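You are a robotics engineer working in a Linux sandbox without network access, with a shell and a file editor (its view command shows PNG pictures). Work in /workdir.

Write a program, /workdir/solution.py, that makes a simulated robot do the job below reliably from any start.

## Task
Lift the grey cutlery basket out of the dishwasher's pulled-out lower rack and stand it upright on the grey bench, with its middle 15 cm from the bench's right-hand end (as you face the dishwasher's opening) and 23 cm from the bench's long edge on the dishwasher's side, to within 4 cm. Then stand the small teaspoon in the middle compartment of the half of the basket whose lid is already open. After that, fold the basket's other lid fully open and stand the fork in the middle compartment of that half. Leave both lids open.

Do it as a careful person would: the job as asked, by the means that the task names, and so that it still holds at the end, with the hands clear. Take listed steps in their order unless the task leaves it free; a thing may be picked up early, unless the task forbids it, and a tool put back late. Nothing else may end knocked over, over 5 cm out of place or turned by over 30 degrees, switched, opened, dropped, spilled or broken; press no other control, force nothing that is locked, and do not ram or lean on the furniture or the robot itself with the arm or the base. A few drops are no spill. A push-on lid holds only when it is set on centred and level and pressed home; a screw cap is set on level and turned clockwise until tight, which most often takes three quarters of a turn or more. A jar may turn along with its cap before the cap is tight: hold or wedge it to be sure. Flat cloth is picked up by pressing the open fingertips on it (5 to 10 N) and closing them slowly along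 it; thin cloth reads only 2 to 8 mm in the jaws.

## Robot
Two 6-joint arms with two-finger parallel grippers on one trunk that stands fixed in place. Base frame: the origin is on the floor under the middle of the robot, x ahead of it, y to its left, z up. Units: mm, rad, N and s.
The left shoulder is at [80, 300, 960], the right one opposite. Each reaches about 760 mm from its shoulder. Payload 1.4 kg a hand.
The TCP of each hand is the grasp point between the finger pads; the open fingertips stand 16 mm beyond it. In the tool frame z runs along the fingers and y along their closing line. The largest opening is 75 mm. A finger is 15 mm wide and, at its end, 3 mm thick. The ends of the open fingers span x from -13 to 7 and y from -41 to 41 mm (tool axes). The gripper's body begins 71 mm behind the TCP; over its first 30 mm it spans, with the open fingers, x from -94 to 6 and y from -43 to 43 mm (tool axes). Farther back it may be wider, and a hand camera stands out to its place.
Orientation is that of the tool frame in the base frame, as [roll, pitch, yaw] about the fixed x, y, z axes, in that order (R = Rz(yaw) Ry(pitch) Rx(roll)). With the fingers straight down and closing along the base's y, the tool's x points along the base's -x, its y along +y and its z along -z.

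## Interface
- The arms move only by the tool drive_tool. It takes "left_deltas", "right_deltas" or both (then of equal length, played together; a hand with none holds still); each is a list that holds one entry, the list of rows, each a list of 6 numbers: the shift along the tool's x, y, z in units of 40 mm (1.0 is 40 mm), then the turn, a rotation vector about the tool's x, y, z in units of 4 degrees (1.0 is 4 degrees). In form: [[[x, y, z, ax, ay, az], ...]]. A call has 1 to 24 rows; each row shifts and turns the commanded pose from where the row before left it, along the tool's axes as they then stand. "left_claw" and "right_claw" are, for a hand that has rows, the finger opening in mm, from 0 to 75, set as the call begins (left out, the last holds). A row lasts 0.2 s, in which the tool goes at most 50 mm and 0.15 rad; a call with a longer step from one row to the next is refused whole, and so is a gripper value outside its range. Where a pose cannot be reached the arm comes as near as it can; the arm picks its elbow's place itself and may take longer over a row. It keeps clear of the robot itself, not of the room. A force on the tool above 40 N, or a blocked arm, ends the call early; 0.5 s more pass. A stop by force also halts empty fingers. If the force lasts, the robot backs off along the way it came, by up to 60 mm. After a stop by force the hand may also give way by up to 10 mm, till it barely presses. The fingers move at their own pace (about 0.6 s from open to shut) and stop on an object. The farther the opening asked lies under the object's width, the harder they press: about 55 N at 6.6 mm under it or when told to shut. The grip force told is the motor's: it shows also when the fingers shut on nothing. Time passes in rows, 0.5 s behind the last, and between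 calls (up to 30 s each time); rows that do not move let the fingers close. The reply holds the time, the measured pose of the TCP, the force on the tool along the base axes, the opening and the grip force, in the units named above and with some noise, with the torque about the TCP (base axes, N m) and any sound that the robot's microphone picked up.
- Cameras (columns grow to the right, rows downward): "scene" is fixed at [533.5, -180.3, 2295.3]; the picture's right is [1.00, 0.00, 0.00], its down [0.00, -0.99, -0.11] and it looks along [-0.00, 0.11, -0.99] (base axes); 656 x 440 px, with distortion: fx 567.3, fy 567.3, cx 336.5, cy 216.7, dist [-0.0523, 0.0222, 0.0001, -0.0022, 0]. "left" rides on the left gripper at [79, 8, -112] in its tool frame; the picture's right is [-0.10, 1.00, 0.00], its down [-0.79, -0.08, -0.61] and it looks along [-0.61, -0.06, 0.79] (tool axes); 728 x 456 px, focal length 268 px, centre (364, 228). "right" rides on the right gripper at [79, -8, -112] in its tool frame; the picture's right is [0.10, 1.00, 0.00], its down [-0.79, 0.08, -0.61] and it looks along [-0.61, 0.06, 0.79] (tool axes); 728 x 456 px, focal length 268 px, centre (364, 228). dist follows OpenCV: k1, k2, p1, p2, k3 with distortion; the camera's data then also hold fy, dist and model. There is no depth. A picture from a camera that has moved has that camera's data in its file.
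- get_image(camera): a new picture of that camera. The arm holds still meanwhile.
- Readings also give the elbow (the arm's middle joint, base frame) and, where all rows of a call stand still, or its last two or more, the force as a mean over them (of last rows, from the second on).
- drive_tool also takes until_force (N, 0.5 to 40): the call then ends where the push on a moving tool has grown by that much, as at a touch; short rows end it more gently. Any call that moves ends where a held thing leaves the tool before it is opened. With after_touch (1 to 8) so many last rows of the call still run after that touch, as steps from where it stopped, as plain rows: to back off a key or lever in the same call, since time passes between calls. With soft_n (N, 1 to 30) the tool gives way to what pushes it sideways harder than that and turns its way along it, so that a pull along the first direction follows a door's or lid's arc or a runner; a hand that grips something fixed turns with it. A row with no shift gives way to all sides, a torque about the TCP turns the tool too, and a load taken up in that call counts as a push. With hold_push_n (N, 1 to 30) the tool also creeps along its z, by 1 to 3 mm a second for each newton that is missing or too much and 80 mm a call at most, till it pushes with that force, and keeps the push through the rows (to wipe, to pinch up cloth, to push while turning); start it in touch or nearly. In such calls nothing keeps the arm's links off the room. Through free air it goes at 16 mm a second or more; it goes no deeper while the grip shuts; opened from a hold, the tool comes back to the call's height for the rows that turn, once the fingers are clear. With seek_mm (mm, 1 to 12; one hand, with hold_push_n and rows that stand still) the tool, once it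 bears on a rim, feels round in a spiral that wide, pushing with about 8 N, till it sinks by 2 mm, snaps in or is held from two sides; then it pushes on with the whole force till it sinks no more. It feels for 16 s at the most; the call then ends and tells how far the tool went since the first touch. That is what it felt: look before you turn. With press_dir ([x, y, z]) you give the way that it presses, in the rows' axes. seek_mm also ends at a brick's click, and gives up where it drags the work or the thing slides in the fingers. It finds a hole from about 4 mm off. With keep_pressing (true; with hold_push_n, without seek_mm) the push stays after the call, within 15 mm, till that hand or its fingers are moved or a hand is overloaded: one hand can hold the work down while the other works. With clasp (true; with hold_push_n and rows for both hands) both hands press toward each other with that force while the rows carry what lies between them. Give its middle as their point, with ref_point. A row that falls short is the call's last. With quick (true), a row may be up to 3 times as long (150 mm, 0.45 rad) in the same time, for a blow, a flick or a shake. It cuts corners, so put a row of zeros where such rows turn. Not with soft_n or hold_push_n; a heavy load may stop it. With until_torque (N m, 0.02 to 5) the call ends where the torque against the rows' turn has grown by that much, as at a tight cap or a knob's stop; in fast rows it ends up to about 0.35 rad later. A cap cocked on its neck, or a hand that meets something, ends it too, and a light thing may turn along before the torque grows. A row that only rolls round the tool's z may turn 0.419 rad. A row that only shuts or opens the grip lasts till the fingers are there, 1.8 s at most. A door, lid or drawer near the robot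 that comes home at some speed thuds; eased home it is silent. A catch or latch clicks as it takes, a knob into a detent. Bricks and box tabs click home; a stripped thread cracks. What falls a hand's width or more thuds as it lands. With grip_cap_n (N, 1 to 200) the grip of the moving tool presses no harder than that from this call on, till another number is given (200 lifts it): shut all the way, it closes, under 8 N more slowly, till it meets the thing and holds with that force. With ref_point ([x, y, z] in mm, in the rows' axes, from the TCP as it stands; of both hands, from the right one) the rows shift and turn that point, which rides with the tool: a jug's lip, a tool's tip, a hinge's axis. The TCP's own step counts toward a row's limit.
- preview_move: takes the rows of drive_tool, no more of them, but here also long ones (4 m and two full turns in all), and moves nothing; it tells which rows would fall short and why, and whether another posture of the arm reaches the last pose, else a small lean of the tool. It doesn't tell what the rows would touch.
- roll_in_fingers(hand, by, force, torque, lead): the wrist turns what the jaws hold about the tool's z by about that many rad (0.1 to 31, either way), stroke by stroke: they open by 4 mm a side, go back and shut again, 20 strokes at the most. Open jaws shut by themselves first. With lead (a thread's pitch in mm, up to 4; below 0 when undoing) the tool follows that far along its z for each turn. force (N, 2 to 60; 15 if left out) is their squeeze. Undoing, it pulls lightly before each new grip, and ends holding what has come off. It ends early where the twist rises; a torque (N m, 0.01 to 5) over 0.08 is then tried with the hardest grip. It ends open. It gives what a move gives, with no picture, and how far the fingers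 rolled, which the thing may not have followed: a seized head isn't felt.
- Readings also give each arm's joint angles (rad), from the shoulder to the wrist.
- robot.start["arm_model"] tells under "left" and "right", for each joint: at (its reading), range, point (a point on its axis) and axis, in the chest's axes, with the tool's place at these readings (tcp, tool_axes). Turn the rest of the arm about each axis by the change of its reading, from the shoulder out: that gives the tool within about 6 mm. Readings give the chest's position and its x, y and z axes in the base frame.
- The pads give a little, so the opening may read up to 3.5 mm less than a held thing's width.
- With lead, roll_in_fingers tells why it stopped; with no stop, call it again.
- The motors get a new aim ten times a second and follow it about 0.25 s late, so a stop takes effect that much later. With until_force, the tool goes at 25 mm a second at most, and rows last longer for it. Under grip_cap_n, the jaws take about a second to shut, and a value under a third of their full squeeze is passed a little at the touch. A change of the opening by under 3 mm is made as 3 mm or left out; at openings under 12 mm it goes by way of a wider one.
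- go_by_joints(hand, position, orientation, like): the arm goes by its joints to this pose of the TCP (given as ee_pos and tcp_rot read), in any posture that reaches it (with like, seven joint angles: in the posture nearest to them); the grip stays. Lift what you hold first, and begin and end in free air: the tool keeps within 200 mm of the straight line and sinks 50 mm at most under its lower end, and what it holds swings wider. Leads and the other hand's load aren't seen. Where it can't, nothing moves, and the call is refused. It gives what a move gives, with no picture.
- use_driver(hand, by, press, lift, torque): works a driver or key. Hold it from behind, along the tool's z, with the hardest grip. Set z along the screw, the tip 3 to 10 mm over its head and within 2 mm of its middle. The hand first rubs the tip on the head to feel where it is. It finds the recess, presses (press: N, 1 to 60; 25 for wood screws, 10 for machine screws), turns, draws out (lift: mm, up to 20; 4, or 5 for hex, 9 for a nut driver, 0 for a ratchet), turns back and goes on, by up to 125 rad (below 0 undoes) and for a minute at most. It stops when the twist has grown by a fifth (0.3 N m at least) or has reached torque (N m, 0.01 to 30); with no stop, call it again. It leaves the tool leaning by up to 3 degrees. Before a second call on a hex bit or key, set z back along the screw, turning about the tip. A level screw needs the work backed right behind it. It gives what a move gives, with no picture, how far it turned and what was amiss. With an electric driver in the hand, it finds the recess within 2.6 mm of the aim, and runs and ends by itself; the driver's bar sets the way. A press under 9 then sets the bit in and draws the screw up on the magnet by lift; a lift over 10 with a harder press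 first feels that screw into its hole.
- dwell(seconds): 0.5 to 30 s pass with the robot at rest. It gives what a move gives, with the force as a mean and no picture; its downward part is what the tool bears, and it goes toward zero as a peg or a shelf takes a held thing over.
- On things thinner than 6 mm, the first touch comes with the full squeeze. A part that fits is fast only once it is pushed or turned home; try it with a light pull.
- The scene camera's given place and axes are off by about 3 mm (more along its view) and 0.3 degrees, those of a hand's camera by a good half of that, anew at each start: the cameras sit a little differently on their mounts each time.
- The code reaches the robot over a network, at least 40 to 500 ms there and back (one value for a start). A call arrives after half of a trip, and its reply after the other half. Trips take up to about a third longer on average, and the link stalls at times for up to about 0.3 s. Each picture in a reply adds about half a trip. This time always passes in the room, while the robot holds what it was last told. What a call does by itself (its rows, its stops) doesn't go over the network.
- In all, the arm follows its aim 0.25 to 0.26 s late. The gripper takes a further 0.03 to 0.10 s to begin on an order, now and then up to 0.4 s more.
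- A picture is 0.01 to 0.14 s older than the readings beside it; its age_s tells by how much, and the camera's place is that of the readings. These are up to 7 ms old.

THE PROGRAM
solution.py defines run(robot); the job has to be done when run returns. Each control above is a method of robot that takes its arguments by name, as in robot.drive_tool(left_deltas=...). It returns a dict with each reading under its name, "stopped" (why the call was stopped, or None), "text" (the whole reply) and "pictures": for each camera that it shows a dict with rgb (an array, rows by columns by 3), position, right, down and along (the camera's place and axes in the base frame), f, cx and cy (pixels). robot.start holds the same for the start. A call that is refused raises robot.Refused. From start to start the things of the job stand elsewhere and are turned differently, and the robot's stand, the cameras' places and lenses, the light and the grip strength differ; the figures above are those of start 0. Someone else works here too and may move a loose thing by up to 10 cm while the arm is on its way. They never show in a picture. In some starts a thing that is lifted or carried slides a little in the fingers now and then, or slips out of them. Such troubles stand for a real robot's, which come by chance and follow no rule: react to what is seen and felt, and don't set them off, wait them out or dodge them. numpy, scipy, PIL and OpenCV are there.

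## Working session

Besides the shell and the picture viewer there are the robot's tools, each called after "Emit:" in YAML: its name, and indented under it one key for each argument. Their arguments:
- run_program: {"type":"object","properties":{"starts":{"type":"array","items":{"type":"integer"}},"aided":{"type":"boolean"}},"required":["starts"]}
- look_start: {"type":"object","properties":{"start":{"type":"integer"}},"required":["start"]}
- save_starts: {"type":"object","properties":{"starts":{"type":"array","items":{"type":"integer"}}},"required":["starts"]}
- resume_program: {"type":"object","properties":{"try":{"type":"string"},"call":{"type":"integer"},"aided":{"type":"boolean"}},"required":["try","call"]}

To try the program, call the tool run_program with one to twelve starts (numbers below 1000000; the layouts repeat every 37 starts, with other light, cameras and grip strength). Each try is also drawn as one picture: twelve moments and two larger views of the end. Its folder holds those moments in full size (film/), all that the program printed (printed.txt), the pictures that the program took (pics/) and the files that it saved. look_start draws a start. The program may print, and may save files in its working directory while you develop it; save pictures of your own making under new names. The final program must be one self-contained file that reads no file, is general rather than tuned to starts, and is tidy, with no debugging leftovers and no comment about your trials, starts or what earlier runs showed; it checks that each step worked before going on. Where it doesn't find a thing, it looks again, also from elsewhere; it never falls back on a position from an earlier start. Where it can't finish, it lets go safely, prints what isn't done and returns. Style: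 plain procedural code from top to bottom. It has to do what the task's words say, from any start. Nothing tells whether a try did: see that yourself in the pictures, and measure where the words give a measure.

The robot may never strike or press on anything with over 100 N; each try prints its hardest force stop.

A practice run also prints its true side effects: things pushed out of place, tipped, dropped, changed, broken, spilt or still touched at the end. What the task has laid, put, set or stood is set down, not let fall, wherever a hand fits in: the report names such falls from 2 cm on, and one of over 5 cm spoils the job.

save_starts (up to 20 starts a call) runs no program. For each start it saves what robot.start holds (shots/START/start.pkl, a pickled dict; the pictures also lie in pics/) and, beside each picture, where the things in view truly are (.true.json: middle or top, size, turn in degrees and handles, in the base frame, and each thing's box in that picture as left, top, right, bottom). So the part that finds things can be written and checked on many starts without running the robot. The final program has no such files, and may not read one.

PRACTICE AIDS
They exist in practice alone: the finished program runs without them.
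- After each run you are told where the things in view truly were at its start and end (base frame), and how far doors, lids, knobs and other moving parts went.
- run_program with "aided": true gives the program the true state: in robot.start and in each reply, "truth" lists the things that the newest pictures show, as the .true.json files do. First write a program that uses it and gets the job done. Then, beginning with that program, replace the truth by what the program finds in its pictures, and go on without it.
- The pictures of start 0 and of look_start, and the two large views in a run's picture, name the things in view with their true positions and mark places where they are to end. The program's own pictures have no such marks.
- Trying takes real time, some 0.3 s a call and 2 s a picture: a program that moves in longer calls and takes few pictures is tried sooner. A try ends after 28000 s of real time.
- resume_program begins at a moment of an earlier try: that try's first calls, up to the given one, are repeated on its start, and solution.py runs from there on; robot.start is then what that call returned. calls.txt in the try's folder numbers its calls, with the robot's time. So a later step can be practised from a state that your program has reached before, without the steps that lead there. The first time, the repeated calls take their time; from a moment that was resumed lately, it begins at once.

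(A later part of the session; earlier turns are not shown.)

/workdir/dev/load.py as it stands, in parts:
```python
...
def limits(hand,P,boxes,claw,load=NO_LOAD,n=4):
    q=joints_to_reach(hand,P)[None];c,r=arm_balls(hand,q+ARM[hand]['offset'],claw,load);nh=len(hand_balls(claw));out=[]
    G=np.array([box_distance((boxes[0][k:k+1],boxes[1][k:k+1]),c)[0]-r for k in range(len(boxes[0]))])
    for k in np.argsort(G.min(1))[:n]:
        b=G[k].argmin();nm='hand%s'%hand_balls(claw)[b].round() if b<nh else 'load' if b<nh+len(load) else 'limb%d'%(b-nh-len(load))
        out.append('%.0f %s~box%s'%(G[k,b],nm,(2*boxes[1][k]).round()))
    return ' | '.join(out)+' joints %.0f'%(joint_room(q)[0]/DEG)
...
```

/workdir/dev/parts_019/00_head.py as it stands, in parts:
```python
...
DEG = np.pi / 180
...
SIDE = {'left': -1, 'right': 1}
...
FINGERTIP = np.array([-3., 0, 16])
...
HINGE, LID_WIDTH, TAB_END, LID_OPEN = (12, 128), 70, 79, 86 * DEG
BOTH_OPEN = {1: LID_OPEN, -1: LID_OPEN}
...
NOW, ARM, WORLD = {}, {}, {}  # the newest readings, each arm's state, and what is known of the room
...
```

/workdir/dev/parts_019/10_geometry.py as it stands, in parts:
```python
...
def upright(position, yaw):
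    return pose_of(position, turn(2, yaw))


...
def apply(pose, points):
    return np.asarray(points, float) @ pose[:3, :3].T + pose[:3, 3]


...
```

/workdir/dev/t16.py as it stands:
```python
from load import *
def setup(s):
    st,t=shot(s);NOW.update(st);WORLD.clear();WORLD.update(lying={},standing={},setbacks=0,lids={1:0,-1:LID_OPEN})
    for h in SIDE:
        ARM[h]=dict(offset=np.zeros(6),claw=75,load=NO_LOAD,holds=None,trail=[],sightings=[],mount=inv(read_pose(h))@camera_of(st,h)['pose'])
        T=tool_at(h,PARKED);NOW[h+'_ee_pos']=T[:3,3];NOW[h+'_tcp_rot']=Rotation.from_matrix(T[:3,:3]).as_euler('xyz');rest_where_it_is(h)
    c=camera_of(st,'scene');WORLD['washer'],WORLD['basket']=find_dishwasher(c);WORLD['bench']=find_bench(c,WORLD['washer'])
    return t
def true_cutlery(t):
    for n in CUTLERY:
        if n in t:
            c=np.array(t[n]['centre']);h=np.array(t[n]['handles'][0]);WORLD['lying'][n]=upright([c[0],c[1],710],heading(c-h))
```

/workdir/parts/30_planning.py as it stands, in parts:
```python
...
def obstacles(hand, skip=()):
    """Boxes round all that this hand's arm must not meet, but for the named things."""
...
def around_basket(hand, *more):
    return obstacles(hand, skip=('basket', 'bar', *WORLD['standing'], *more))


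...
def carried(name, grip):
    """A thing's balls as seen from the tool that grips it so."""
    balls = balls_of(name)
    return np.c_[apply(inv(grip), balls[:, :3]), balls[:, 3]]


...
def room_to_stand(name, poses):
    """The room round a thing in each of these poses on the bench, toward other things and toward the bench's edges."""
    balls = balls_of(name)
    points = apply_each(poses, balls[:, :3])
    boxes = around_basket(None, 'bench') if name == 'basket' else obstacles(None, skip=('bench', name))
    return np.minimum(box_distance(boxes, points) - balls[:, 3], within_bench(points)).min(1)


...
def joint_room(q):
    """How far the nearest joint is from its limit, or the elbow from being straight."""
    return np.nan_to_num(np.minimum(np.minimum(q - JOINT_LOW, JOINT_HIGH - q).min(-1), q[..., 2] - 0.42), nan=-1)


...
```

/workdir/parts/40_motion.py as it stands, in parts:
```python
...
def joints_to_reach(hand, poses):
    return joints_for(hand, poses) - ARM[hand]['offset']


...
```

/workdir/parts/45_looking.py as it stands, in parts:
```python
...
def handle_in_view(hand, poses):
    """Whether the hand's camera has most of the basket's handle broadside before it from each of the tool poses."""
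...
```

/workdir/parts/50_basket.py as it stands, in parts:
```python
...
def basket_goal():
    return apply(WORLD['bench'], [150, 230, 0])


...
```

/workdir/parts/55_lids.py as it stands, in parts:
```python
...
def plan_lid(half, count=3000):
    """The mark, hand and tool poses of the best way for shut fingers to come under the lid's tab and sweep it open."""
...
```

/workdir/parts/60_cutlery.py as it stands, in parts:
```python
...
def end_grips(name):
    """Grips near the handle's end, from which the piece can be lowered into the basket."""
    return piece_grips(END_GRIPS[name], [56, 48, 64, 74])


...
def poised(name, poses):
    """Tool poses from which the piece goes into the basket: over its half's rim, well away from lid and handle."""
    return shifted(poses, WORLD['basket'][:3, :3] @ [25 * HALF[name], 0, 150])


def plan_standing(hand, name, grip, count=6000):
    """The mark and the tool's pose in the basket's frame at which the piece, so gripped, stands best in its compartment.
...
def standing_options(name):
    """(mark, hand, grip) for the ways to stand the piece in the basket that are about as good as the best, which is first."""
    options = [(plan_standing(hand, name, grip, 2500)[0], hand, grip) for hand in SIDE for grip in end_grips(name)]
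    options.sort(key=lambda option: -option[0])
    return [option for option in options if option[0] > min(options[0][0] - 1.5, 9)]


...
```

View /workdir/runs/023_start22/film.png

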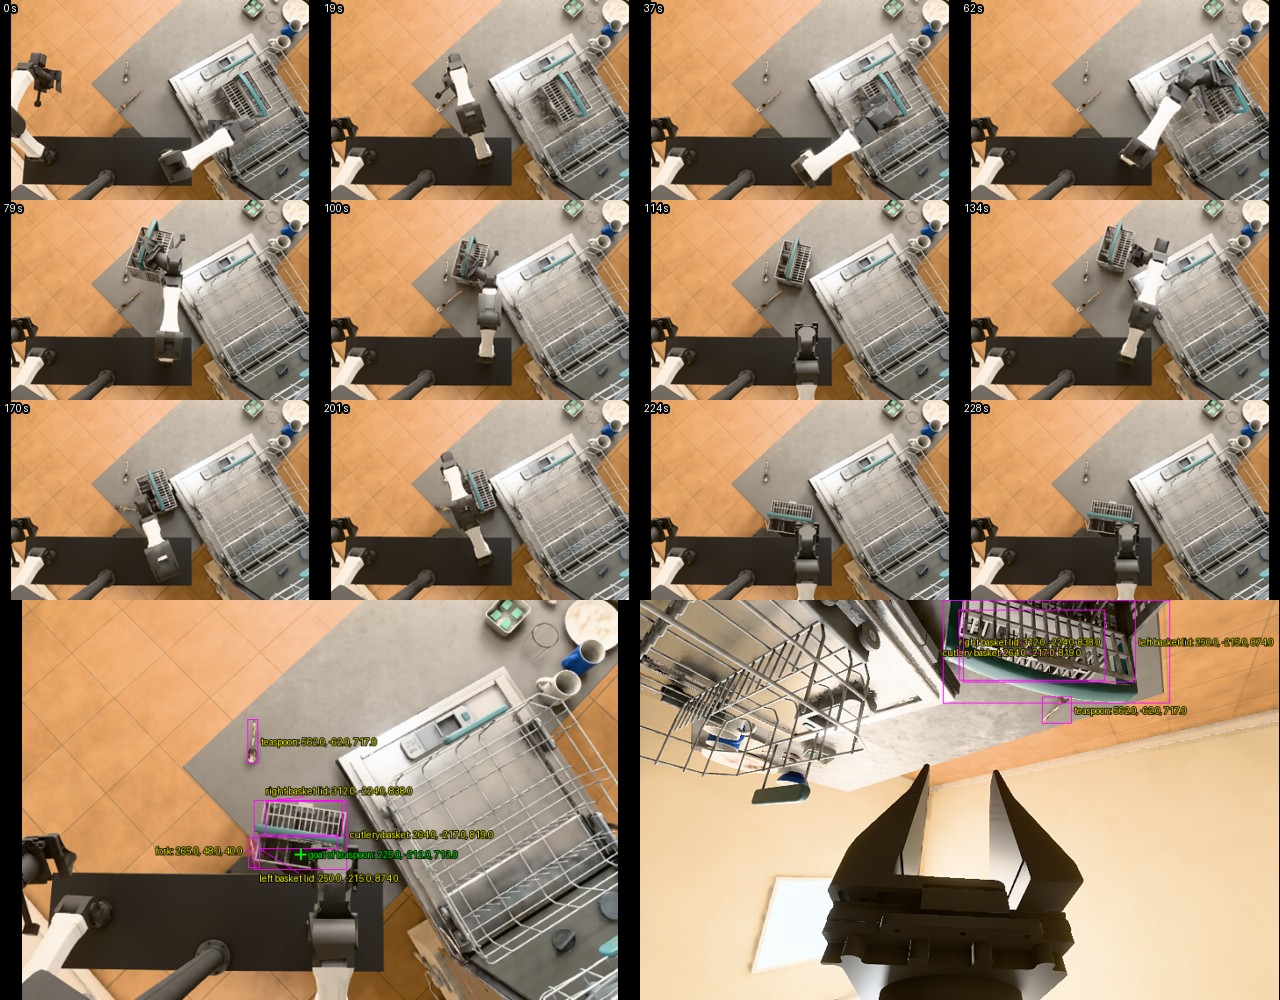

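View /workdir/runs/023_start23/film.png

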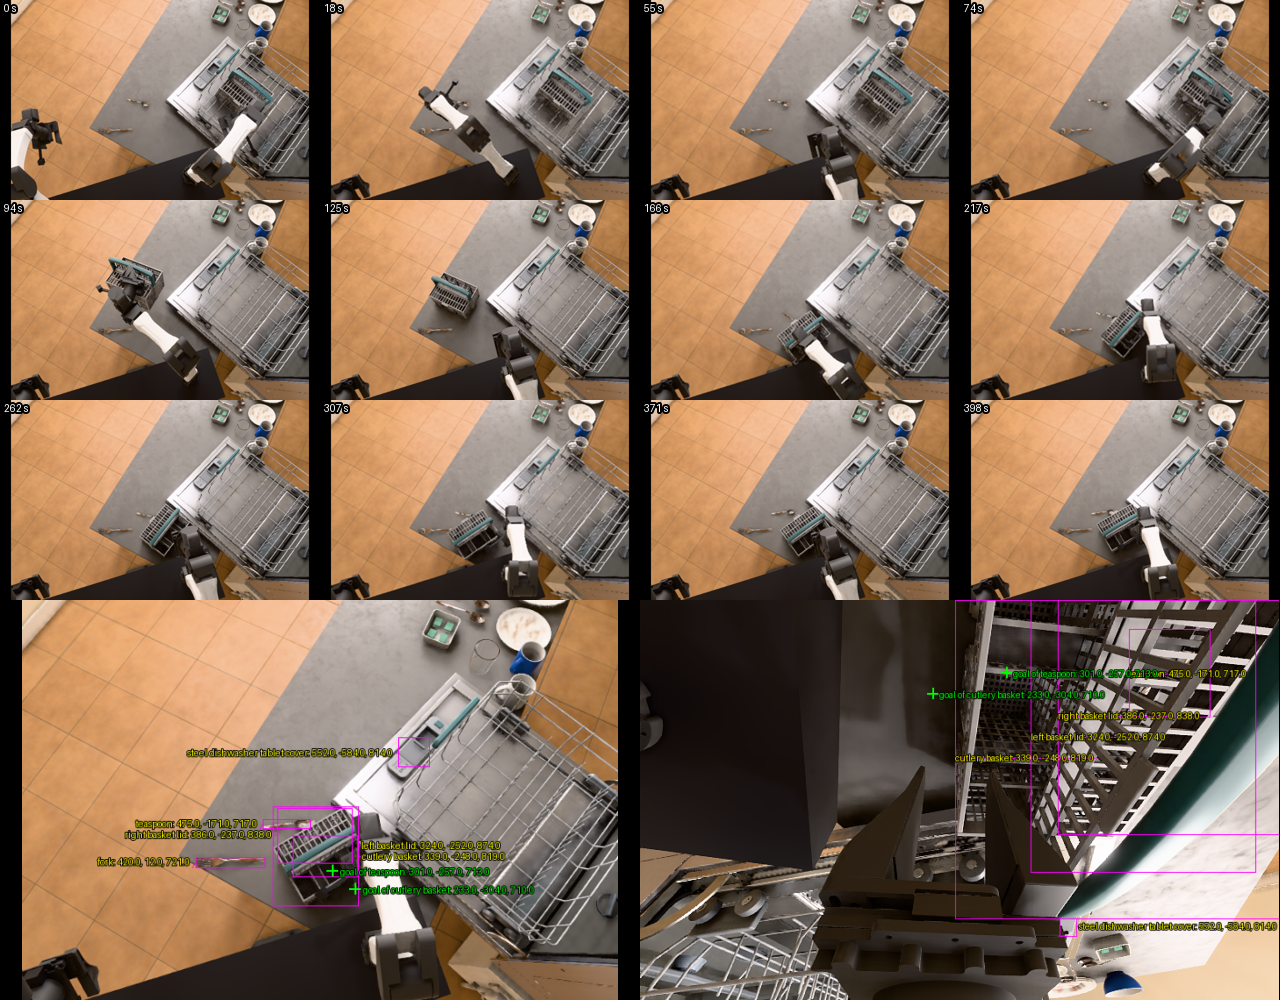

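```bash
cd /workdir; export OMP_NUM_THREADS=1 OPENBLAS_NUM_THREADS=1; cat > dev/t88.py <<'P'
from t16 import *
t=setup(int(sys.argv[1]));G=basket_goal();print('goal',G)
for yaw,dx,dy in ((0,17,24),(0,20,22),(5,24,22),(10,28,20),(-5,24,24),(180,18,24)):
    S=upright(G+[dx,dy,0],yaw*DEG);WORLD['basket']=S;WORLD['lids']={1:0,-1:LID_OPEN};WORLD['standing']={}
    print('yaw',yaw,'off',round(np.hypot(dx,dy)),'room %.1f'%room_to_stand('basket',S[None])[0])
    for h in SIDE:
        for g in end_grips('teaspoon'):
            m,P=plan_standing(h,'teaspoon',g,6000)
            if m>-3: print('   spoon',h,round(np.arcsin(-g[2,2])/DEG),'u' if g[2,0]<0 else '','%.1f'%m,P[:3,3],P[:3,2]*57,handle_in_view(h,poised('teaspoon',(S@P)[None])),limits(h,S@P,obstacles(h,skip=('bench',)),24,carried('teaspoon',g),2))
    WORLD['standing']={'teaspoon':-1}
    m,h,way=plan_lid(1,8000);print('   lid',h,'%.1f'%m,(inv(S)@way[0])[:3,2]*57,[round(joint_room(joints_to_reach(h,w))/DEG) for w in way],joints_to_reach(h,way[0])/DEG,limits(h,way[1],around_basket(h),0,n=2))
    WORLD['lids']=dict(BOTH_OPEN)
    print('   fork',' '.join('%.0f%s%.0f/%.0f%s' % (m, h[0], np.arcsin(-g[2, 2]) / DEG, apply(g, FINGERTIP)[0], 'u' if g[2, 0] < 0 else '') for m, h, g in standing_options('fork')))
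P
python3 dev/t88.py 22 | cut -c1-260
```

```text
goal [ 242.5 -304.9  710. ]
yaw 0 off 29 room 9.0
   spoon right 56  -0.5 [-47.3 -17.1 133.2] [ 38.2 -19.5 -37.5] [ True] -24 hand[  87.    0. -114.   22.]~box[242. 864.  63.] | 1 hand[  40.    0. -112.   12.]~box[96. 96. 69.] joints 1
   spoon right 64  -2.3 [-54.9 -40.6 124.9] [ 31.8 -26.1 -39.4] [ True] -25 hand[  87.    0. -114.   22.]~box[242. 864.  63.] | -8 load~box[162.  85.  90.] joints 1
   lid left -6.9 [-33.4 -46.   -4.9] [10, 11, 11, 12, 12, 13, 14, 15, 17, 13] [ 46.6  85.6  37.4  -7.9  11.7 -47.3] 10 hand[  87.    0. -114.   22.]~box[1700.  730.  100.] | 62 limb4~box[96. 96. 69.] joints 11
   fork 10l64/-56
yaw 0 off 30 room 5.8
   spoon right 56  -1.5 [-47.3 -17.1 133.2] [ 38.2 -19.5 -37.5] [ True] -24 hand[  87.    0. -114.   22.]~box[242. 864.  63.] | 2 hand[  40.    0. -112.   12.]~box[96. 96. 69.] joints 1
   spoon right 64  -0.1 [-53.  -36.6 124.4] [ 31.4 -25.8 -40. ] [ True] -24 hand[  87.    0. -114.   22.]~box[242. 864.  63.] | -4 load~box[162.  85.  90.] joints 1
   lid left -7.5 [-33.4 -46.   -4.9] [9, 11, 11, 12, 12, 13, 14, 15, 17, 13] [ 46.5  87.6  33.2  -5.5  11.6 -47.4] 10 hand[  87.    0. -114.   22.]~box[1700.  730.  100.] | 61 limb4~box[96. 96. 69.] joints 11
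   fork 10l64/-56
yaw 5 off 33 room 5.3
   spoon right 56  -0.8 [-58.3  12.6 139. ] [ 37.9  22.7 -36. ] [ True] -23 hand[  87.    0. -114.   22.]~box[242. 864.  63.] | 2 hand[  60.    0. -112.   12.]~box[96. 96. 69.] joints 1
   spoon right 74  -1.1 [-36.1   3.7 125.2] [ 41.8 -27.8 -27. ] [ True] -42 hand[  87.    0. -114.   22.]~box[242. 864.  63.] | -0 hand[-57.  29. -35.   2.]~box[ 70. 198.   6.] joints 1
   lid left -6.9 [-33.4 -46.   -4.9] [14, 16, 16, 16, 17, 18, 19, 20, 22, 18] [ 46.   79.6  52.3 -23.6  15.8 -40.3] 10 hand[  87.    0. -114.   22.]~box[1700.  730.  100.] | 66 limb4~box[96. 96. 69.] joints 16
   fork 10l64/-56 9l56/-56
yaw 10 off 34 room 4.0
   spoon right 56  -0.0 [-55.3  23.5 131.2] [ 36.5  21.2 -38.3] [ True] -23 hand[  87.    0. -114.   22.]~box[242. 864.  63.] | 1 hand[ 5. 20. -5.  2.]~box[  5. 226. 128.] joints 1
   lid left -3.6 [-42.9 -37.5  -0.3] [4, 6, 6, 6, 7, 8, 9, 10, 12, 8] [ 44.4  88.5  43.3 -38.4   5.6 -45.8] 16 hand[  87.    0. -114.   22.]~box[1700.  730.  100.] | 57 limb4~box[96. 96. 69.] joints 6
   fork 10l56/-56 10l64/-56
yaw -5 off 34 room 5.0
   spoon left 56  -2.5 [-52.6  42.  135.9] [ 12.8 -51.6 -20.5] [False] 3 hand[-32.  34. -73.  12.]~box[ 70. 198.   6.] | 3 load~box[162.  85.  90.] joints 46
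   spoon right 56  -1.1 [-55.1 -10.4 139.5] [ 37.2  27.1 -33.7] [ True] -31 hand[  87.    0. -114.   22.]~box[242. 864.  63.] | -12 hand[  60.    0. -112.   12.]~box[96. 96. 69.] joints 1
   lid left -17.8 [-25.  -51.2  -1.2] [1, 2, 2, 2, 2, 2, 2, 2, 3, 2] [  47.4   91.7   47.6  -44.9   16.4 -116.8] 31 hand[-84. -34. -73.  12.]~box[1700.  730.  100.] | 55 limb4~box[96. 96. 69.] joints 2
   fork 6l74/-72 6l64/-72 5l74/-56
yaw 180 off 30 room 8.5
   spoon left 56  2.6 [-55.6 -23.9 136.3] [ 17.6  47.2 -26.6] [ True] 4 hand[ 5. 17.  5.  2.]~box[  5. 226. 128.] | 5 hand[-57. -29. -35.   2.]~box[ 70. 198.   6.] joints 42
   spoon left 64  5.0 [-52.  -32.6 134.7] [ 28.   46.5 -17.2] [ True] 5 hand[ 5. 20. -5.  2.]~box[  5. 226. 128.] | 8 load~box[162.  85.  90.] joints 25
   spoon left 74  4.5 [-46.5 -26.6 134. ] [ 31.   46.2 -12.3] [ True] 6 hand[  5.  23. -15.   2.]~box[  5. 226. 128.] | 7 hand[-57. -29. -35.   2.]~box[ 70. 198.   6.] joints 20
   lid left -3.4 [-55.8  11.5  -2.3] [1, 4, 4, 5, 5, 6, 8, 9, 11, 6] [ 99.2  69.8  71.   -6.7 176.6  89.9] -61 limb3~box[  80.   80. 1144.] | -40 hand[ -6. -11. -73.  12.]~box[242. 864.  63.] joints 4
   fork -1r56/-56
```

```bash
cd /workdir; wc -l parts/* solution.py; cat dev/mk.sh; cat dev/ed.py; cat parts/00_head* parts/10_geometry*
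```

```text
    53 parts/00_head.py
   124 parts/10_geometry.py
   249 parts/20_vision.py
    98 parts/25_cutlery.py
   183 parts/30_planning.py
   192 parts/40_motion.py
   175 parts/45_looking.py
   205 parts/50_basket.py
    43 parts/55_lids.py
   262 parts/60_cutlery.py
    62 parts/90_run.py
  1692 solution.py
  3338 total
#!/bin/bash
# mk.sh [extra files]: development build
cd /workdir; python3 - "$@" <<'P'
import glob,sys
open('solution.py','w').write('\n\n\n'.join(open(f).read().strip('\n') for f in sorted(glob.glob('parts/[0-9]*.py'))+sys.argv[1:]+['dev/log_tail.py'])+'\n')
P
python3 -m py_compile solution.py
def sub(f, a, b, n=1):
    f='/workdir/parts/'+[x for x in __import__('os').listdir('/workdir/parts') if x.startswith(f)][0]
    s=open(f).read()
    assert s.count(a)==n, (f,a,s.count(a))
    open(f,'w').write(s.replace(a,b))
def func(f, name, new):
    """Replaces a whole top-level function."""
    import re
    f='/workdir/parts/'+[x for x in __import__('os').listdir('/workdir/parts') if x.startswith(f)][0]
    s=open(f).read()
    m=re.search(r'^def %s\(.*?(?=\n\n\n|\Z)'%name,s,re.S|re.M);assert m,name
    t=s[:m.start()]+new.strip('\n')+s[m.end():] if new.strip() else s[:m.start()]+s[m.end():].lstrip('\n')
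    open(f,'w').write(t.rstrip('\n')+'\n')
"""Moves the cutlery basket from the dishwasher to the bench and stands the teaspoon and the fork in it.

Lengths are in mm, angles in rad, and a pose is a 4 x 4 matrix in the robot's base frame.
"""
import cv2
import numpy as np
from numpy.linalg import inv, norm
from scipy.optimize import least_squares
from scipy.spatial.transform import Rotation

DEG = np.pi / 180

# The robot.
SIDE = {'left': -1, 'right': 1}
UPPER_ARM, FOREARM, WRIST_LINK, HAND_LINK = 264, np.array([245., 0, 60]), 74, np.array([44, 0, 166.3])
JOINT_LOW = np.array([-2.583, -1.536, 0.035, -1.536, 0.035, -2.059])
JOINT_HIGH = np.array([3.019, 2.059, 3.054, 1.536, 3.107, 2.059])
FRICTION = np.array([0.12, 0.33, 0.3, 0.22, 0.24, 0.27]) * DEG
FINGERTIP = np.array([-3., 0, 16])
EMPTY, ON_EDGE = 0.35, 4  # openings read with nothing in the jaws, and with cutlery that has rolled onto its edge
OFFSET_SPREAD = np.array([0.6, 3, 4, 5, 2, 3]) * DEG
PARKED = np.array([0, -45, 112, 78, 90, 0]) * DEG
AT_WORK = np.array([0, 28, 103, 49, 90, 0]) * DEG

# The furniture.
BENCH_TOP, BENCH_WIDTH = 710, 730
RACK_FLOOR, RACK_GRIP_HEIGHT = 837, 1020

# The basket, in its own frame: origin under its middle, y along its handle, x toward the half that is shut at first.
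BAR_MIDDLE, BAR_BOW, POST = 213.3, 13.5, 106.5
HINGE, LID_WIDTH, TAB_END, LID_OPEN = (12, 128), 70, 79, 86 * DEG
BOTH_OPEN = {1: LID_OPEN, -1: LID_OPEN}
LIFT, SAG, LEANS = 200, 30, np.array([0, 3, 6, 8]) * DEG

# The cutlery as it lies, from the handle's end to the head: place along it, half width, height of its edge.
CUTLERY = {
    'teaspoon': np.array([[-70, 2.5, 4], [-67, 4.5, 3.5], [-56, 5, 3], [-40, 4.8, 4], [-10, 3.2, 9], [12, 2.6, 13], [20, 2.8, 11.5],
                          [24, 4.8, 10.5], [30, 11, 9], [38, 14.2, 8.5], [46, 14.7, 8.5], [55, 13.2, 8.5], [63, 9.8, 9], [68, 5.5, 9],
                          [70, 1, 8.5]]),
    'fork': np.array([[-97.5, 2.3, 5], [-94, 6, 4.5], [-80, 6.3, 3], [-50, 6.2, 5.5], [-20, 4.8, 9.5], [5, 3.2, 12], [15, 3.7, 13],
                      [25, 7, 12], [35, 11, 10], [45, 12.7, 6.5], [60, 13, 2.5], [80, 12.2, 10], [97.5, 10.7, 21]]),
}
END_GRIPS, RELAY_GRIPS = {'teaspoon': [-48], 'fork': [-72, -56]}, {'teaspoon': [-48, -25], 'fork': [-56, -25]}
HALF = {'teaspoon': -1, 'fork': 1}

NO_LOAD = np.zeros((0, 4))
NOW, ARM, WORLD = {}, {}, {}  # the newest readings, each arm's state, and what is known of the room


class Setback(Exception):
    """A step did not go as it should."""


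# ---------------------------------------------------------------- geometry and kinematics

def turn(axis, angle):
    """Rotation matrices about the x, y or z axis (0, 1, 2), for one angle or many."""
    c, s = np.cos(angle), np.sin(angle)
    i, j = (axis + 1) % 3, (axis + 2) % 3
    rot = np.zeros(np.shape(angle) + (3, 3))
    rot[..., axis, axis] = 1
    rot[..., i, i], rot[..., i, j], rot[..., j, i], rot[..., j, j] = c, -s, s, c
    return rot


def spin(vector):
    return Rotation.from_rotvec(vector).as_matrix()


def spin_vector(rot):
    return Rotation.from_matrix(rot).as_rotvec()


def unit(v):
    return v / norm(v, axis=-1, keepdims=True)


def heading(v):
    return np.arctan2(v[1], v[0])


def pose_of(position, rot=np.eye(3)):
    pose = np.zeros(np.broadcast_shapes(np.shape(position)[:-1], rot.shape[:-2]) + (4, 4))
    pose[..., :3, :3], pose[..., :3, 3], pose[..., 3, 3] = rot, position, 1
    return pose


def upright(position, yaw):
    return pose_of(position, turn(2, yaw))


def shifted(pose, shift):
    """The pose moved along the base axes."""
    return pose_of(pose[..., :3, 3] + shift, pose[..., :3, :3])


def backed(poses, distance):
    """Tool poses drawn back along the fingers."""
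    return poses @ pose_of([0, 0, -distance])


def raised(poses, heights):
    """Ways straight up from each of the poses."""
    return np.stack([shifted(poses, [0, 0, height]) for height in heights], -3)


def combinations(*values):
    return [grid.ravel() for grid in np.meshgrid(*values, indexing='ij')]


def apply(pose, points):
    return np.asarray(points, float) @ pose[:3, :3].T + pose[:3, 3]


def apply_each(poses, points):
    return points @ poses[:, :3, :3].transpose(0, 2, 1) + poses[:, None, :3, 3]


def pointing(yaw, pitch, roll=0.0):
    """Tool axes with the fingers along yaw and pitched down; at no roll the camera is underneath."""
    return turn(2, yaw) @ turn(1, pitch + np.pi / 2) @ turn(2, roll)


def between(start, end, step=25.0, turn_step=0.07):
    """Poses along the straight way from start to end, the end included."""
    twist = spin_vector(end[:3, :3] @ start[:3, :3].T)
    shift = end[:3, 3] - start[:3, 3]
    count = int(max(norm(shift) / step, norm(twist) / turn_step)) + 1
    part = np.arange(1, count + 1)[:, None] / count
    return pose_of(start[:3, 3] + part * shift, spin(part * twist) @ start[:3, :3])


def bows(start, end, count, spread):
    """Ways from start to end: the straight one, then ever more bowed ones; spread is for x, y, z and yaw."""
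    straight = between(start, end, 20, 0.08)
    swell = np.sin(np.linspace(0, np.pi, len(straight) + 1)[1:])[:, None]
    bow = np.random.default_rng(0).normal(size=(count, 1, 4)) * spread * np.linspace(0, 1, count)[:, None, None] * swell
    return pose_of(straight[:, :3, 3] + bow[..., :3], turn(2, bow[..., 3]) @ straight[:, :3, :3])


def links(hand, q):
    """Tool pose, and the shoulder, elbow, wrist and hand joints, for joint angles of shape (..., 6)."""
    side = SIDE[hand]
    swing = turn(2, side * q[..., 0])
    shoulder = [60, -300 * side, 960] + swing @ [20, 0, 0]
    elbow = shoulder + swing @ turn(1, q[..., 1]) @ [0, 0, UPPER_ARM]
    wrist = elbow + swing @ turn(1, q[..., 1] + q[..., 2] - np.pi / 2) @ FOREARM
    bend = swing @ turn(1, q[..., 1] + q[..., 2] + q[..., 3] - np.pi / 2)
    knuckle = wrist + bend @ [WRIST_LINK, 0, 0]
    rot = bend @ turn(2, side * (np.pi / 2 - q[..., 4])) @ turn(0, side * q[..., 5]) @ turn(1, np.pi / 2)
    return pose_of(knuckle + rot @ HAND_LINK, rot), shoulder, elbow, wrist, knuckle, bend[..., 2]


def tool_at(hand, q):
    return links(hand, q)[0]


def joints_for(hand, pose):
    """Joint angles for tool poses of shape (..., 4, 4); NaN where the arm is too short."""
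    side = SIDE[hand]
    x, y, z = np.moveaxis(pose[..., :3, 3] - pose[..., :3, :3] @ HAND_LINK - [60, -300 * side, 960], -1, 0)
    swing = np.arctan2(y, x)
    rot = turn(2, -swing) @ pose[..., :3, :3] @ turn(1, -np.pi / 2)
    yaw = np.arcsin(np.clip(rot[..., 1, 0], -1, 1))
    pitch = np.arctan2(-rot[..., 2, 0], rot[..., 0, 0])
    rest = turn(2, -yaw) @ turn(1, -pitch) @ rot
    out, up = np.hypot(x, y) - 20 - WRIST_LINK * np.cos(pitch), z + WRIST_LINK * np.sin(pitch)
    lower = norm(FOREARM)
    cos = (out ** 2 + up ** 2 - UPPER_ARM ** 2 - lower ** 2) / (2 * UPPER_ARM * lower)
    fold = np.arccos(np.where(np.abs(cos) <= 1, cos, np.nan))
    lift = np.arctan2(out, up) - np.arctan2(lower * np.sin(fold), UPPER_ARM + lower * np.cos(fold))
    elbow = fold + np.arctan2(FOREARM[2], FOREARM[0])
    wrist = (pitch - lift - elbow + 1.5 * np.pi) % (2 * np.pi) - np.pi
    roll = np.arctan2(rest[..., 2, 1], rest[..., 1, 1])
    return np.stack([side * swing, lift, elbow, wrist, np.pi / 2 - side * yaw, side * roll], -1)
```

```bash
cd /workdir; cat parts/20_vision*
```

```text
# ---------------------------------------------------------------- pictures

def camera_of(reply, name):
    """A picture with its lens and its pose, whose axes are the picture's right, down and along.

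    Its light is the logarithm of its colours, with tint counting more than shade, and NaN where the hand hides the room.
    """
    picture = reply['pictures'][name]
    rgb, axes = np.asarray(picture['rgb'], np.float32), np.array([picture['right'], picture['down'], picture['along']]).T
    lens = np.array([[picture['f'], 0, picture['cx']], [0, picture.get('fy', picture['f']), picture['cy']], [0, 0, 1]])
    light = np.log(cv2.GaussianBlur(rgb, (0, 0), 0.6) + 8)
    return {'name': name, 'rgb': rgb, 'light': 5 * light - 4 * light.mean(2, keepdims=True), 'lens': lens,
            'dist': np.array(picture.get('dist', np.zeros(5)), float), 'pose': pose_of(picture['position'], spin(spin_vector(axes)))}


def project(cam, points):
    local = apply(inv(cam['pose']), points)
    x, y = np.moveaxis(np.clip(local[..., :2] / np.maximum(local[..., 2:], 1e-3), -3, 3), -1, 0)
    k1, k2, p1, p2, k3 = cam['dist']
    r2 = x * x + y * y
    gain = 1 + r2 * (k1 + r2 * (k2 + r2 * k3))
    bent = [x * gain + 2 * p1 * x * y + p2 * (r2 + 2 * x * x), y * gain + 2 * p2 * x * y + p1 * (r2 + 2 * y * y)]
    return np.stack(bent, -1) * np.diag(cam['lens'])[:2] + cam['lens'][:2, 2]


def rays(cam, pixels):
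    flat = cv2.undistortPoints(np.asarray(pixels, float).reshape(-1, 1, 2), cam['lens'], cam['dist'])[:, 0]
    return unit(np.c_[flat, np.ones(len(flat))]) @ cam['pose'][:3, :3].T


def on_level(cam, pixels, height):
    way, eye = rays(cam, pixels), cam['pose'][:3, 3]
    return eye + way * (height - eye[2]) / way[:, 2:]


def sample(image, pixels):
    """The image at a two-dimensional array of pixel places; NaN outside it."""
    return cv2.remap(image, pixels.astype(np.float32), None, cv2.INTER_LINEAR,
                     borderMode=cv2.BORDER_CONSTANT, borderValue=(np.nan,) * 4)


def hide_hand(cam, tool, opening):
    """Marks the part of a hand camera's picture that shows the hand itself."""
    finger = np.array([[7, -2, 18], [7, 6, 18], [-10, -2, 18], [8, 26, -48], [8, 30, -72], [8, -2, -72], [-95, -2, -55]]) + [0, opening / 2, 0]
    body = [(x, y, z) for x in (-95, 10) for y in (-48, 48) for z in (-65, -150)]
    for part in (finger, finger * [1, -1, 1], body):
        cv2.fillConvexPoly(cam['light'], cv2.convexHull(np.int32(project(cam, apply(tool, part)))), (np.nan,) * 3)


def in_view(cam, pixels):
    return np.isfinite(sample(cam['light'], pixels[None])[0, :, 0])


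def edge_misfit(cam):
    """A function that tells how far each straight edge in the picture is from running in given directions."""
    grey = np.uint8(255 * (cam['rgb'].mean(2) / 255) ** 0.7)
    ends = cv2.createLineSegmentDetector().detect(grey)[0][:, 0]
    length = norm(ends[:, :2] - ends[:, 2:], axis=1)
    useful = (length > 18) & in_view(cam, (ends[:, :2] + ends[:, 2:]) / 2)
    ends, length = ends[useful], length[useful]
    first, second = rays(cam, ends[:, :2]), rays(cam, ends[:, 2:])
    normal, middle = unit(np.cross(first, second)), unit(first + second)

    def misfit(directions):
        error = directions @ normal.T / np.sqrt(np.maximum(1 - (directions @ middle.T) ** 2, 0.01))
        return np.take_along_axis(error, np.abs(error).argmin(-2)[..., None, :], -2)[..., 0, :]
    return misfit, length


def level_directions(cam):
    """Yaws in a quarter turn, and how much straight edge runs along or across each."""
    misfit, length = edge_misfit(cam)
    yaws = np.arange(0, 90, 0.1) * DEG
    return yaws, np.exp(-(misfit(turn(2, -yaws)[:, :2]) / 0.015) ** 2) @ length


def camera_twist(cam, yaws):
    """The small rotation that squares the picture with the room's edges, and its covariance."""
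    misfit, length = edge_misfit(cam)
    room = np.vstack([turn(2, -yaw)[:2] for yaw in yaws] + [[0, 0, 1]])
    tries = np.mgrid[-9:10, -9:10, -9:10].reshape(3, -1).T * DEG
    support = np.concatenate([np.exp(-(misfit(room @ spin(part)) / 0.015) ** 2) @ length for part in np.array_split(tries, 20)])
    fit = least_squares(lambda twist: misfit(room @ spin(twist)) * np.sqrt(length) / 0.04, tries[support.argmax()], loss='cauchy')
    return fit.x, inv(fit.jac.T @ fit.jac + np.eye(3))


# ---------------------------------------------------------------- finding the basket and the furniture

def teal_patches(cam):
    """The outlines of the teal things in the picture, as arrays of pixel places; faint or tiny ones are left out."""
    red, green, blue = cv2.split(np.log(cv2.GaussianBlur(cam['rgb'], (0, 0), 0.7) + 6))
    teal = np.minimum(green, blue + 0.4) - red
    teal = (teal - np.percentile(teal[teal < 0.16], 75)) * (blue < green + 0.34)
    nearby = cv2.dilate(teal, np.ones((5, 5)))
    fine = np.uint8(cv2.resize(teal - np.maximum(0.12, 0.3 * nearby), None, fx=2, fy=2) > 0)
    outlines = [outline[:, 0] for outline in cv2.findContours(fine, cv2.RETR_EXTERNAL, cv2.CHAIN_APPROX_NONE)[0]]
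    outlines = [outline for outline in outlines if nearby[outline[:, 1] // 2, outline[:, 0] // 2].mean() > 0.17]
    least = 60 + 0.04 * max(map(cv2.contourArea, outlines), default=0)
    return [outline / 2 - 0.25 for outline in outlines if cv2.contourArea(outline) > least]


def handle_distance(points):
    """Signed distance from points in the basket's frame to its arched handle."""
    x, y, z = np.abs(points[..., 0]), np.abs(points[..., 1]), points[..., 2]
    arch = np.abs(np.maximum(z - BAR_MIDDLE + BAR_BOW * (y / POST) ** 2, y - POST))
    across, through = x - 6.8, np.maximum(arch - 2.3, 131 - z)
    return np.hypot(np.maximum(across, 0), np.maximum(through, 0)) + np.minimum(np.maximum(across, through), 0) - 3.4


def nearest_to_handle(basket, eyes, ways):
    """For each ray, the point where it comes closest to the handle, in the basket's frame."""
    eyes, ways = apply(inv(basket), eyes)[:, None], (ways @ basket[:3, :3])[:, None]
    depth = np.sum(([0, 0, 180] - eyes) * ways, -1)
    for steps in (np.arange(-130, 131, 4), np.arange(-3, 3.1, 0.75)):
        points = eyes + (depth + steps)[..., None] * ways
        depth = depth + steps[handle_distance(points).argmin(1), None]
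    return (eyes + depth[..., None] * ways)[:, 0], depth[:, 0]


def outline_rays(cam, basket, within):
    """For the teal outlines near the handle: eye, ray, outward direction and angle per pixel, one row a point."""
    rows = [np.zeros((0, 10))]
    for outline in teal_patches(cam):
        outward = unit(np.roll(outline, -4, 0) - np.roll(outline, 4, 0) + 1e-6)[:, ::-1] * [-1, 1]
        chosen = np.flatnonzero(in_view(cam, outline + 2 * outward))[::1 + len(outline) // 400]
        if len(chosen) > 20:
            way = rays(cam, outline[chosen])
            eye, beside = np.tile(cam['pose'][:3, 3], (len(way), 1)), rays(cam, (outline + outward)[chosen]) - way
            near = handle_distance(nearest_to_handle(basket, eye, way)[0]) < within
            rows.append(np.c_[eye, way, unit(beside), norm(beside, axis=1)][near & (near.mean() > 0.3)])
    return np.vstack(rows)


def fit_basket(cam, basket, spread):
    """The basket's pose from the outline of its handle, or None.

    spread tells how far the guess may be off: along the basket's x, y and z, then about them.
    A seventh unknown is by how many pixels the light makes the handle look stouter.
    """
    rows = outline_rays(cam, basket, 2.5 * spread[0] + 10)
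    if len(rows) < 60:
        return None
    bar, change, spread = pose_of([0, 0, BAR_MIDDLE]), np.zeros(7), np.r_[spread, 0.4]
    for loose in np.r_[np.geomspace(1.5 * spread[0], 0.3, 24), [0.3] * 6]:
        found = basket @ bar @ pose_of(change[:3], spin(change[3:6])) @ inv(bar)
        points, depth = nearest_to_handle(found, rows[:, :3], rows[:, 3:6])
        pixel = np.abs(depth) * rows[:, 9]
        error = handle_distance(points) - change[6] * pixel
        normal = handle_distance(points[:, None] + 0.3 * np.eye(3)) - handle_distance(points[:, None] - 0.3 * np.eye(3))
        way, outward = rows[:, 3:6] @ found[:3, :3], rows[:, 6:9] @ found[:3, :3]
        normal = unit(normal - way * np.sum(normal * way, 1, keepdims=True) + 1e-9)
        facing = np.sum(normal * outward, 1) > 0.6
        slope, scale = np.c_[normal, np.cross(points - bar[:3, 3], normal), pixel], np.hypot(loose, 0.7 * pixel)
        weight = 0.2 * facing / (scale * (1 + (error / scale / 1.5) ** 2)) ** 2
        stiffness = slope.T @ (slope * weight[:, None]) + np.diag(1 / np.square(spread))
        change = change + np.linalg.solve(stiffness, slope.T @ (weight * error) - change / np.square(spread))
    close = facing & (np.abs(error) < 0.6 + pixel)
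    covered = len(np.unique(points[close, 1] // 10))
    fit_basket.info = close.mean(), change[6], covered, found  #D
    return found if close.mean() > 0.35 and covered > 8 else None


def hinge(basket, half, angle):
    """The frame of the lid of one half (+1 or -1): x runs from the hinge to the tab, z is the lid's upper face."""
    return basket @ upright([half * HINGE[0], 0, HINGE[1]], np.pi * (half < 0)) @ pose_of([0, 0, 0], turn(1, -angle))


def lid_angle(cam, basket, half):
    """The angle at which the grid of the lid fits the picture best, and how well it fits there."""
    ribs = [(x, y, 0, 0, 1) for x in (10, 24, 45, 58) for y in np.arange(-97.5, 98, 15)]
    bars = [(x, y, 0, 1, 0) for x in (35, LID_WIDTH - 1.5) for y in np.arange(-90, 91, 15)]
    grid = np.array(ribs + bars)
    across, along = 4.5 * grid[:, [3, 4, 2]], 4 * grid[:, [4, 3, 2]]
    shifts = np.mgrid[-3:3.1:1.5, -4:4.1:1.33, 0:1].reshape(3, -1).T[:, None]
    light = cam['light'].mean(2)
    fits = []
    for angle in np.arange(-2, 92, 0.75) * DEG:
        lid = hinge(basket, half, angle)
        middle, *round_it = (sample(light, project(cam, apply(lid, grid[:, :3] + shifts + step)))
                             for step in (0, across, -across, along, -along))
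        change = np.tanh(np.abs(np.array(round_it) - middle) / 0.3)
        fits.append((np.nan_to_num(change[:2].min(0) - change[2:].mean(0)).mean(1).max(), angle))
    return max(fits)[::-1]


def teal_bars(cam, height):
    """Middle, yaw and length of each slender teal thing, taken to lie at the given height."""
    bars = []
    for outline in teal_patches(cam):
        flat = np.float32(on_level(cam, outline, height)[:, :2])
        along = cv2.fitLine(flat, cv2.DIST_HUBER, 0, 0.01, 0.01)[:2, 0]
        lengthwise, crosswise = flat @ along, flat @ [-along[1], along[0]]
        if np.ptp(lengthwise) > 120:
            middle = turn(2, heading(along)) @ [(lengthwise.min() + lengthwise.max()) / 2, np.median(crosswise), height]
            bars.append((middle, heading(along), np.ptp(lengthwise)))
    return bars


def find_dishwasher(cam):
    """Poses of the rack's grip (y points the way the rack is pulled out) and of the basket behind it."""
    yaws, support = level_directions(cam)
    for grip, grip_yaw, grip_length in teal_bars(cam, RACK_GRIP_HEIGHT):
        for bar, bar_yaw, bar_length in teal_bars(cam, RACK_FLOOR + BAR_MIDDLE):
            if abs(np.cos(bar_yaw - grip_yaw)) > 0.5 or norm(grip - bar) > 300 or bar_length < grip_length + 15:
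                continue
            off = (yaws - grip_yaw + np.pi / 4) % (np.pi / 2) - np.pi / 4
            yaw = grip_yaw + off[np.argmax(support * (np.abs(off) < 5 * DEG))]
            yaw += np.pi * (turn(2, yaw)[:, 1] @ (grip - bar) < 0)
            across = bar_yaw + np.pi / 2
            across += np.pi * (turn(2, across)[:, 0] @ bar > 0)
            basket = fit_basket(cam, upright(bar - [0, 0, BAR_MIDDLE], across), [10, 10, 1, 0.01, 0.01, 0.1])
            if basket is not None:
                return upright(grip * [1, 1, 0], yaw), basket
    return None


def plan_view(cam, frame, xs, ys):
    """The picture laid flat on the frame's xy plane; rows run along ys and columns along xs."""
    x, y = np.meshgrid(xs, ys)
    return sample(cam['rgb'], project(cam, apply(frame, np.stack([x, y, 0 * x], -1))))


def find_bench(cam, washer):
    """Pose of the bench top's corner between its right-hand end and its edge on the dishwasher's side.

    x runs along that edge and y across the bench.
    """
    yaws, support = level_directions(cam)
    off = (yaws - heading(washer[:, 0]) + np.pi / 4) % (np.pi / 2) - np.pi / 4
    best, corner = 0, None
    for _ in range(2):
        peak = off[support.argmax()]
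        support = support * (np.abs(off - peak) > 4 * DEG)
        frame = upright(washer[:3, 3] + [0, 0, BENCH_TOP], heading(washer[:, 0]) + peak)
        xs, ys = np.arange(-1000, 600, 2.0), np.arange(-600, 900, 2.0)
        view = cv2.GaussianBlur(plan_view(cam, frame, xs, ys), (0, 0), 1)
        light = np.log(view.mean(2) + 4)
        tint = (view[..., 0] - view[..., 2]) / (view.sum(2) + 12)
        front = norm(np.stack(np.meshgrid(xs, ys - 350), -1), axis=2) < 110
        unlike = np.maximum(np.abs(tint - np.nanmedian(tint[front])) / 0.14, (np.nanmedian(light[front]) - light) / 1.8)
        grey = np.clip(1.5 - 2 * unlike, 0, 1)
        end = np.nansum(grey[:, 4:] - grey[:, :-4], 0)
        edge = np.nansum(grey[4:] - grey[:-4], 1)
        span = BENCH_WIDTH // 2
        edges = edge[:-span] - edge[span:]
        if min(end.max(), edges.max()) > max(best, 60):
            best = min(end.max(), edges.max())
            corner = frame @ pose_of([xs[end.argmax() + 2], ys[edges.argmax() + 2], 0])
    return corner
```

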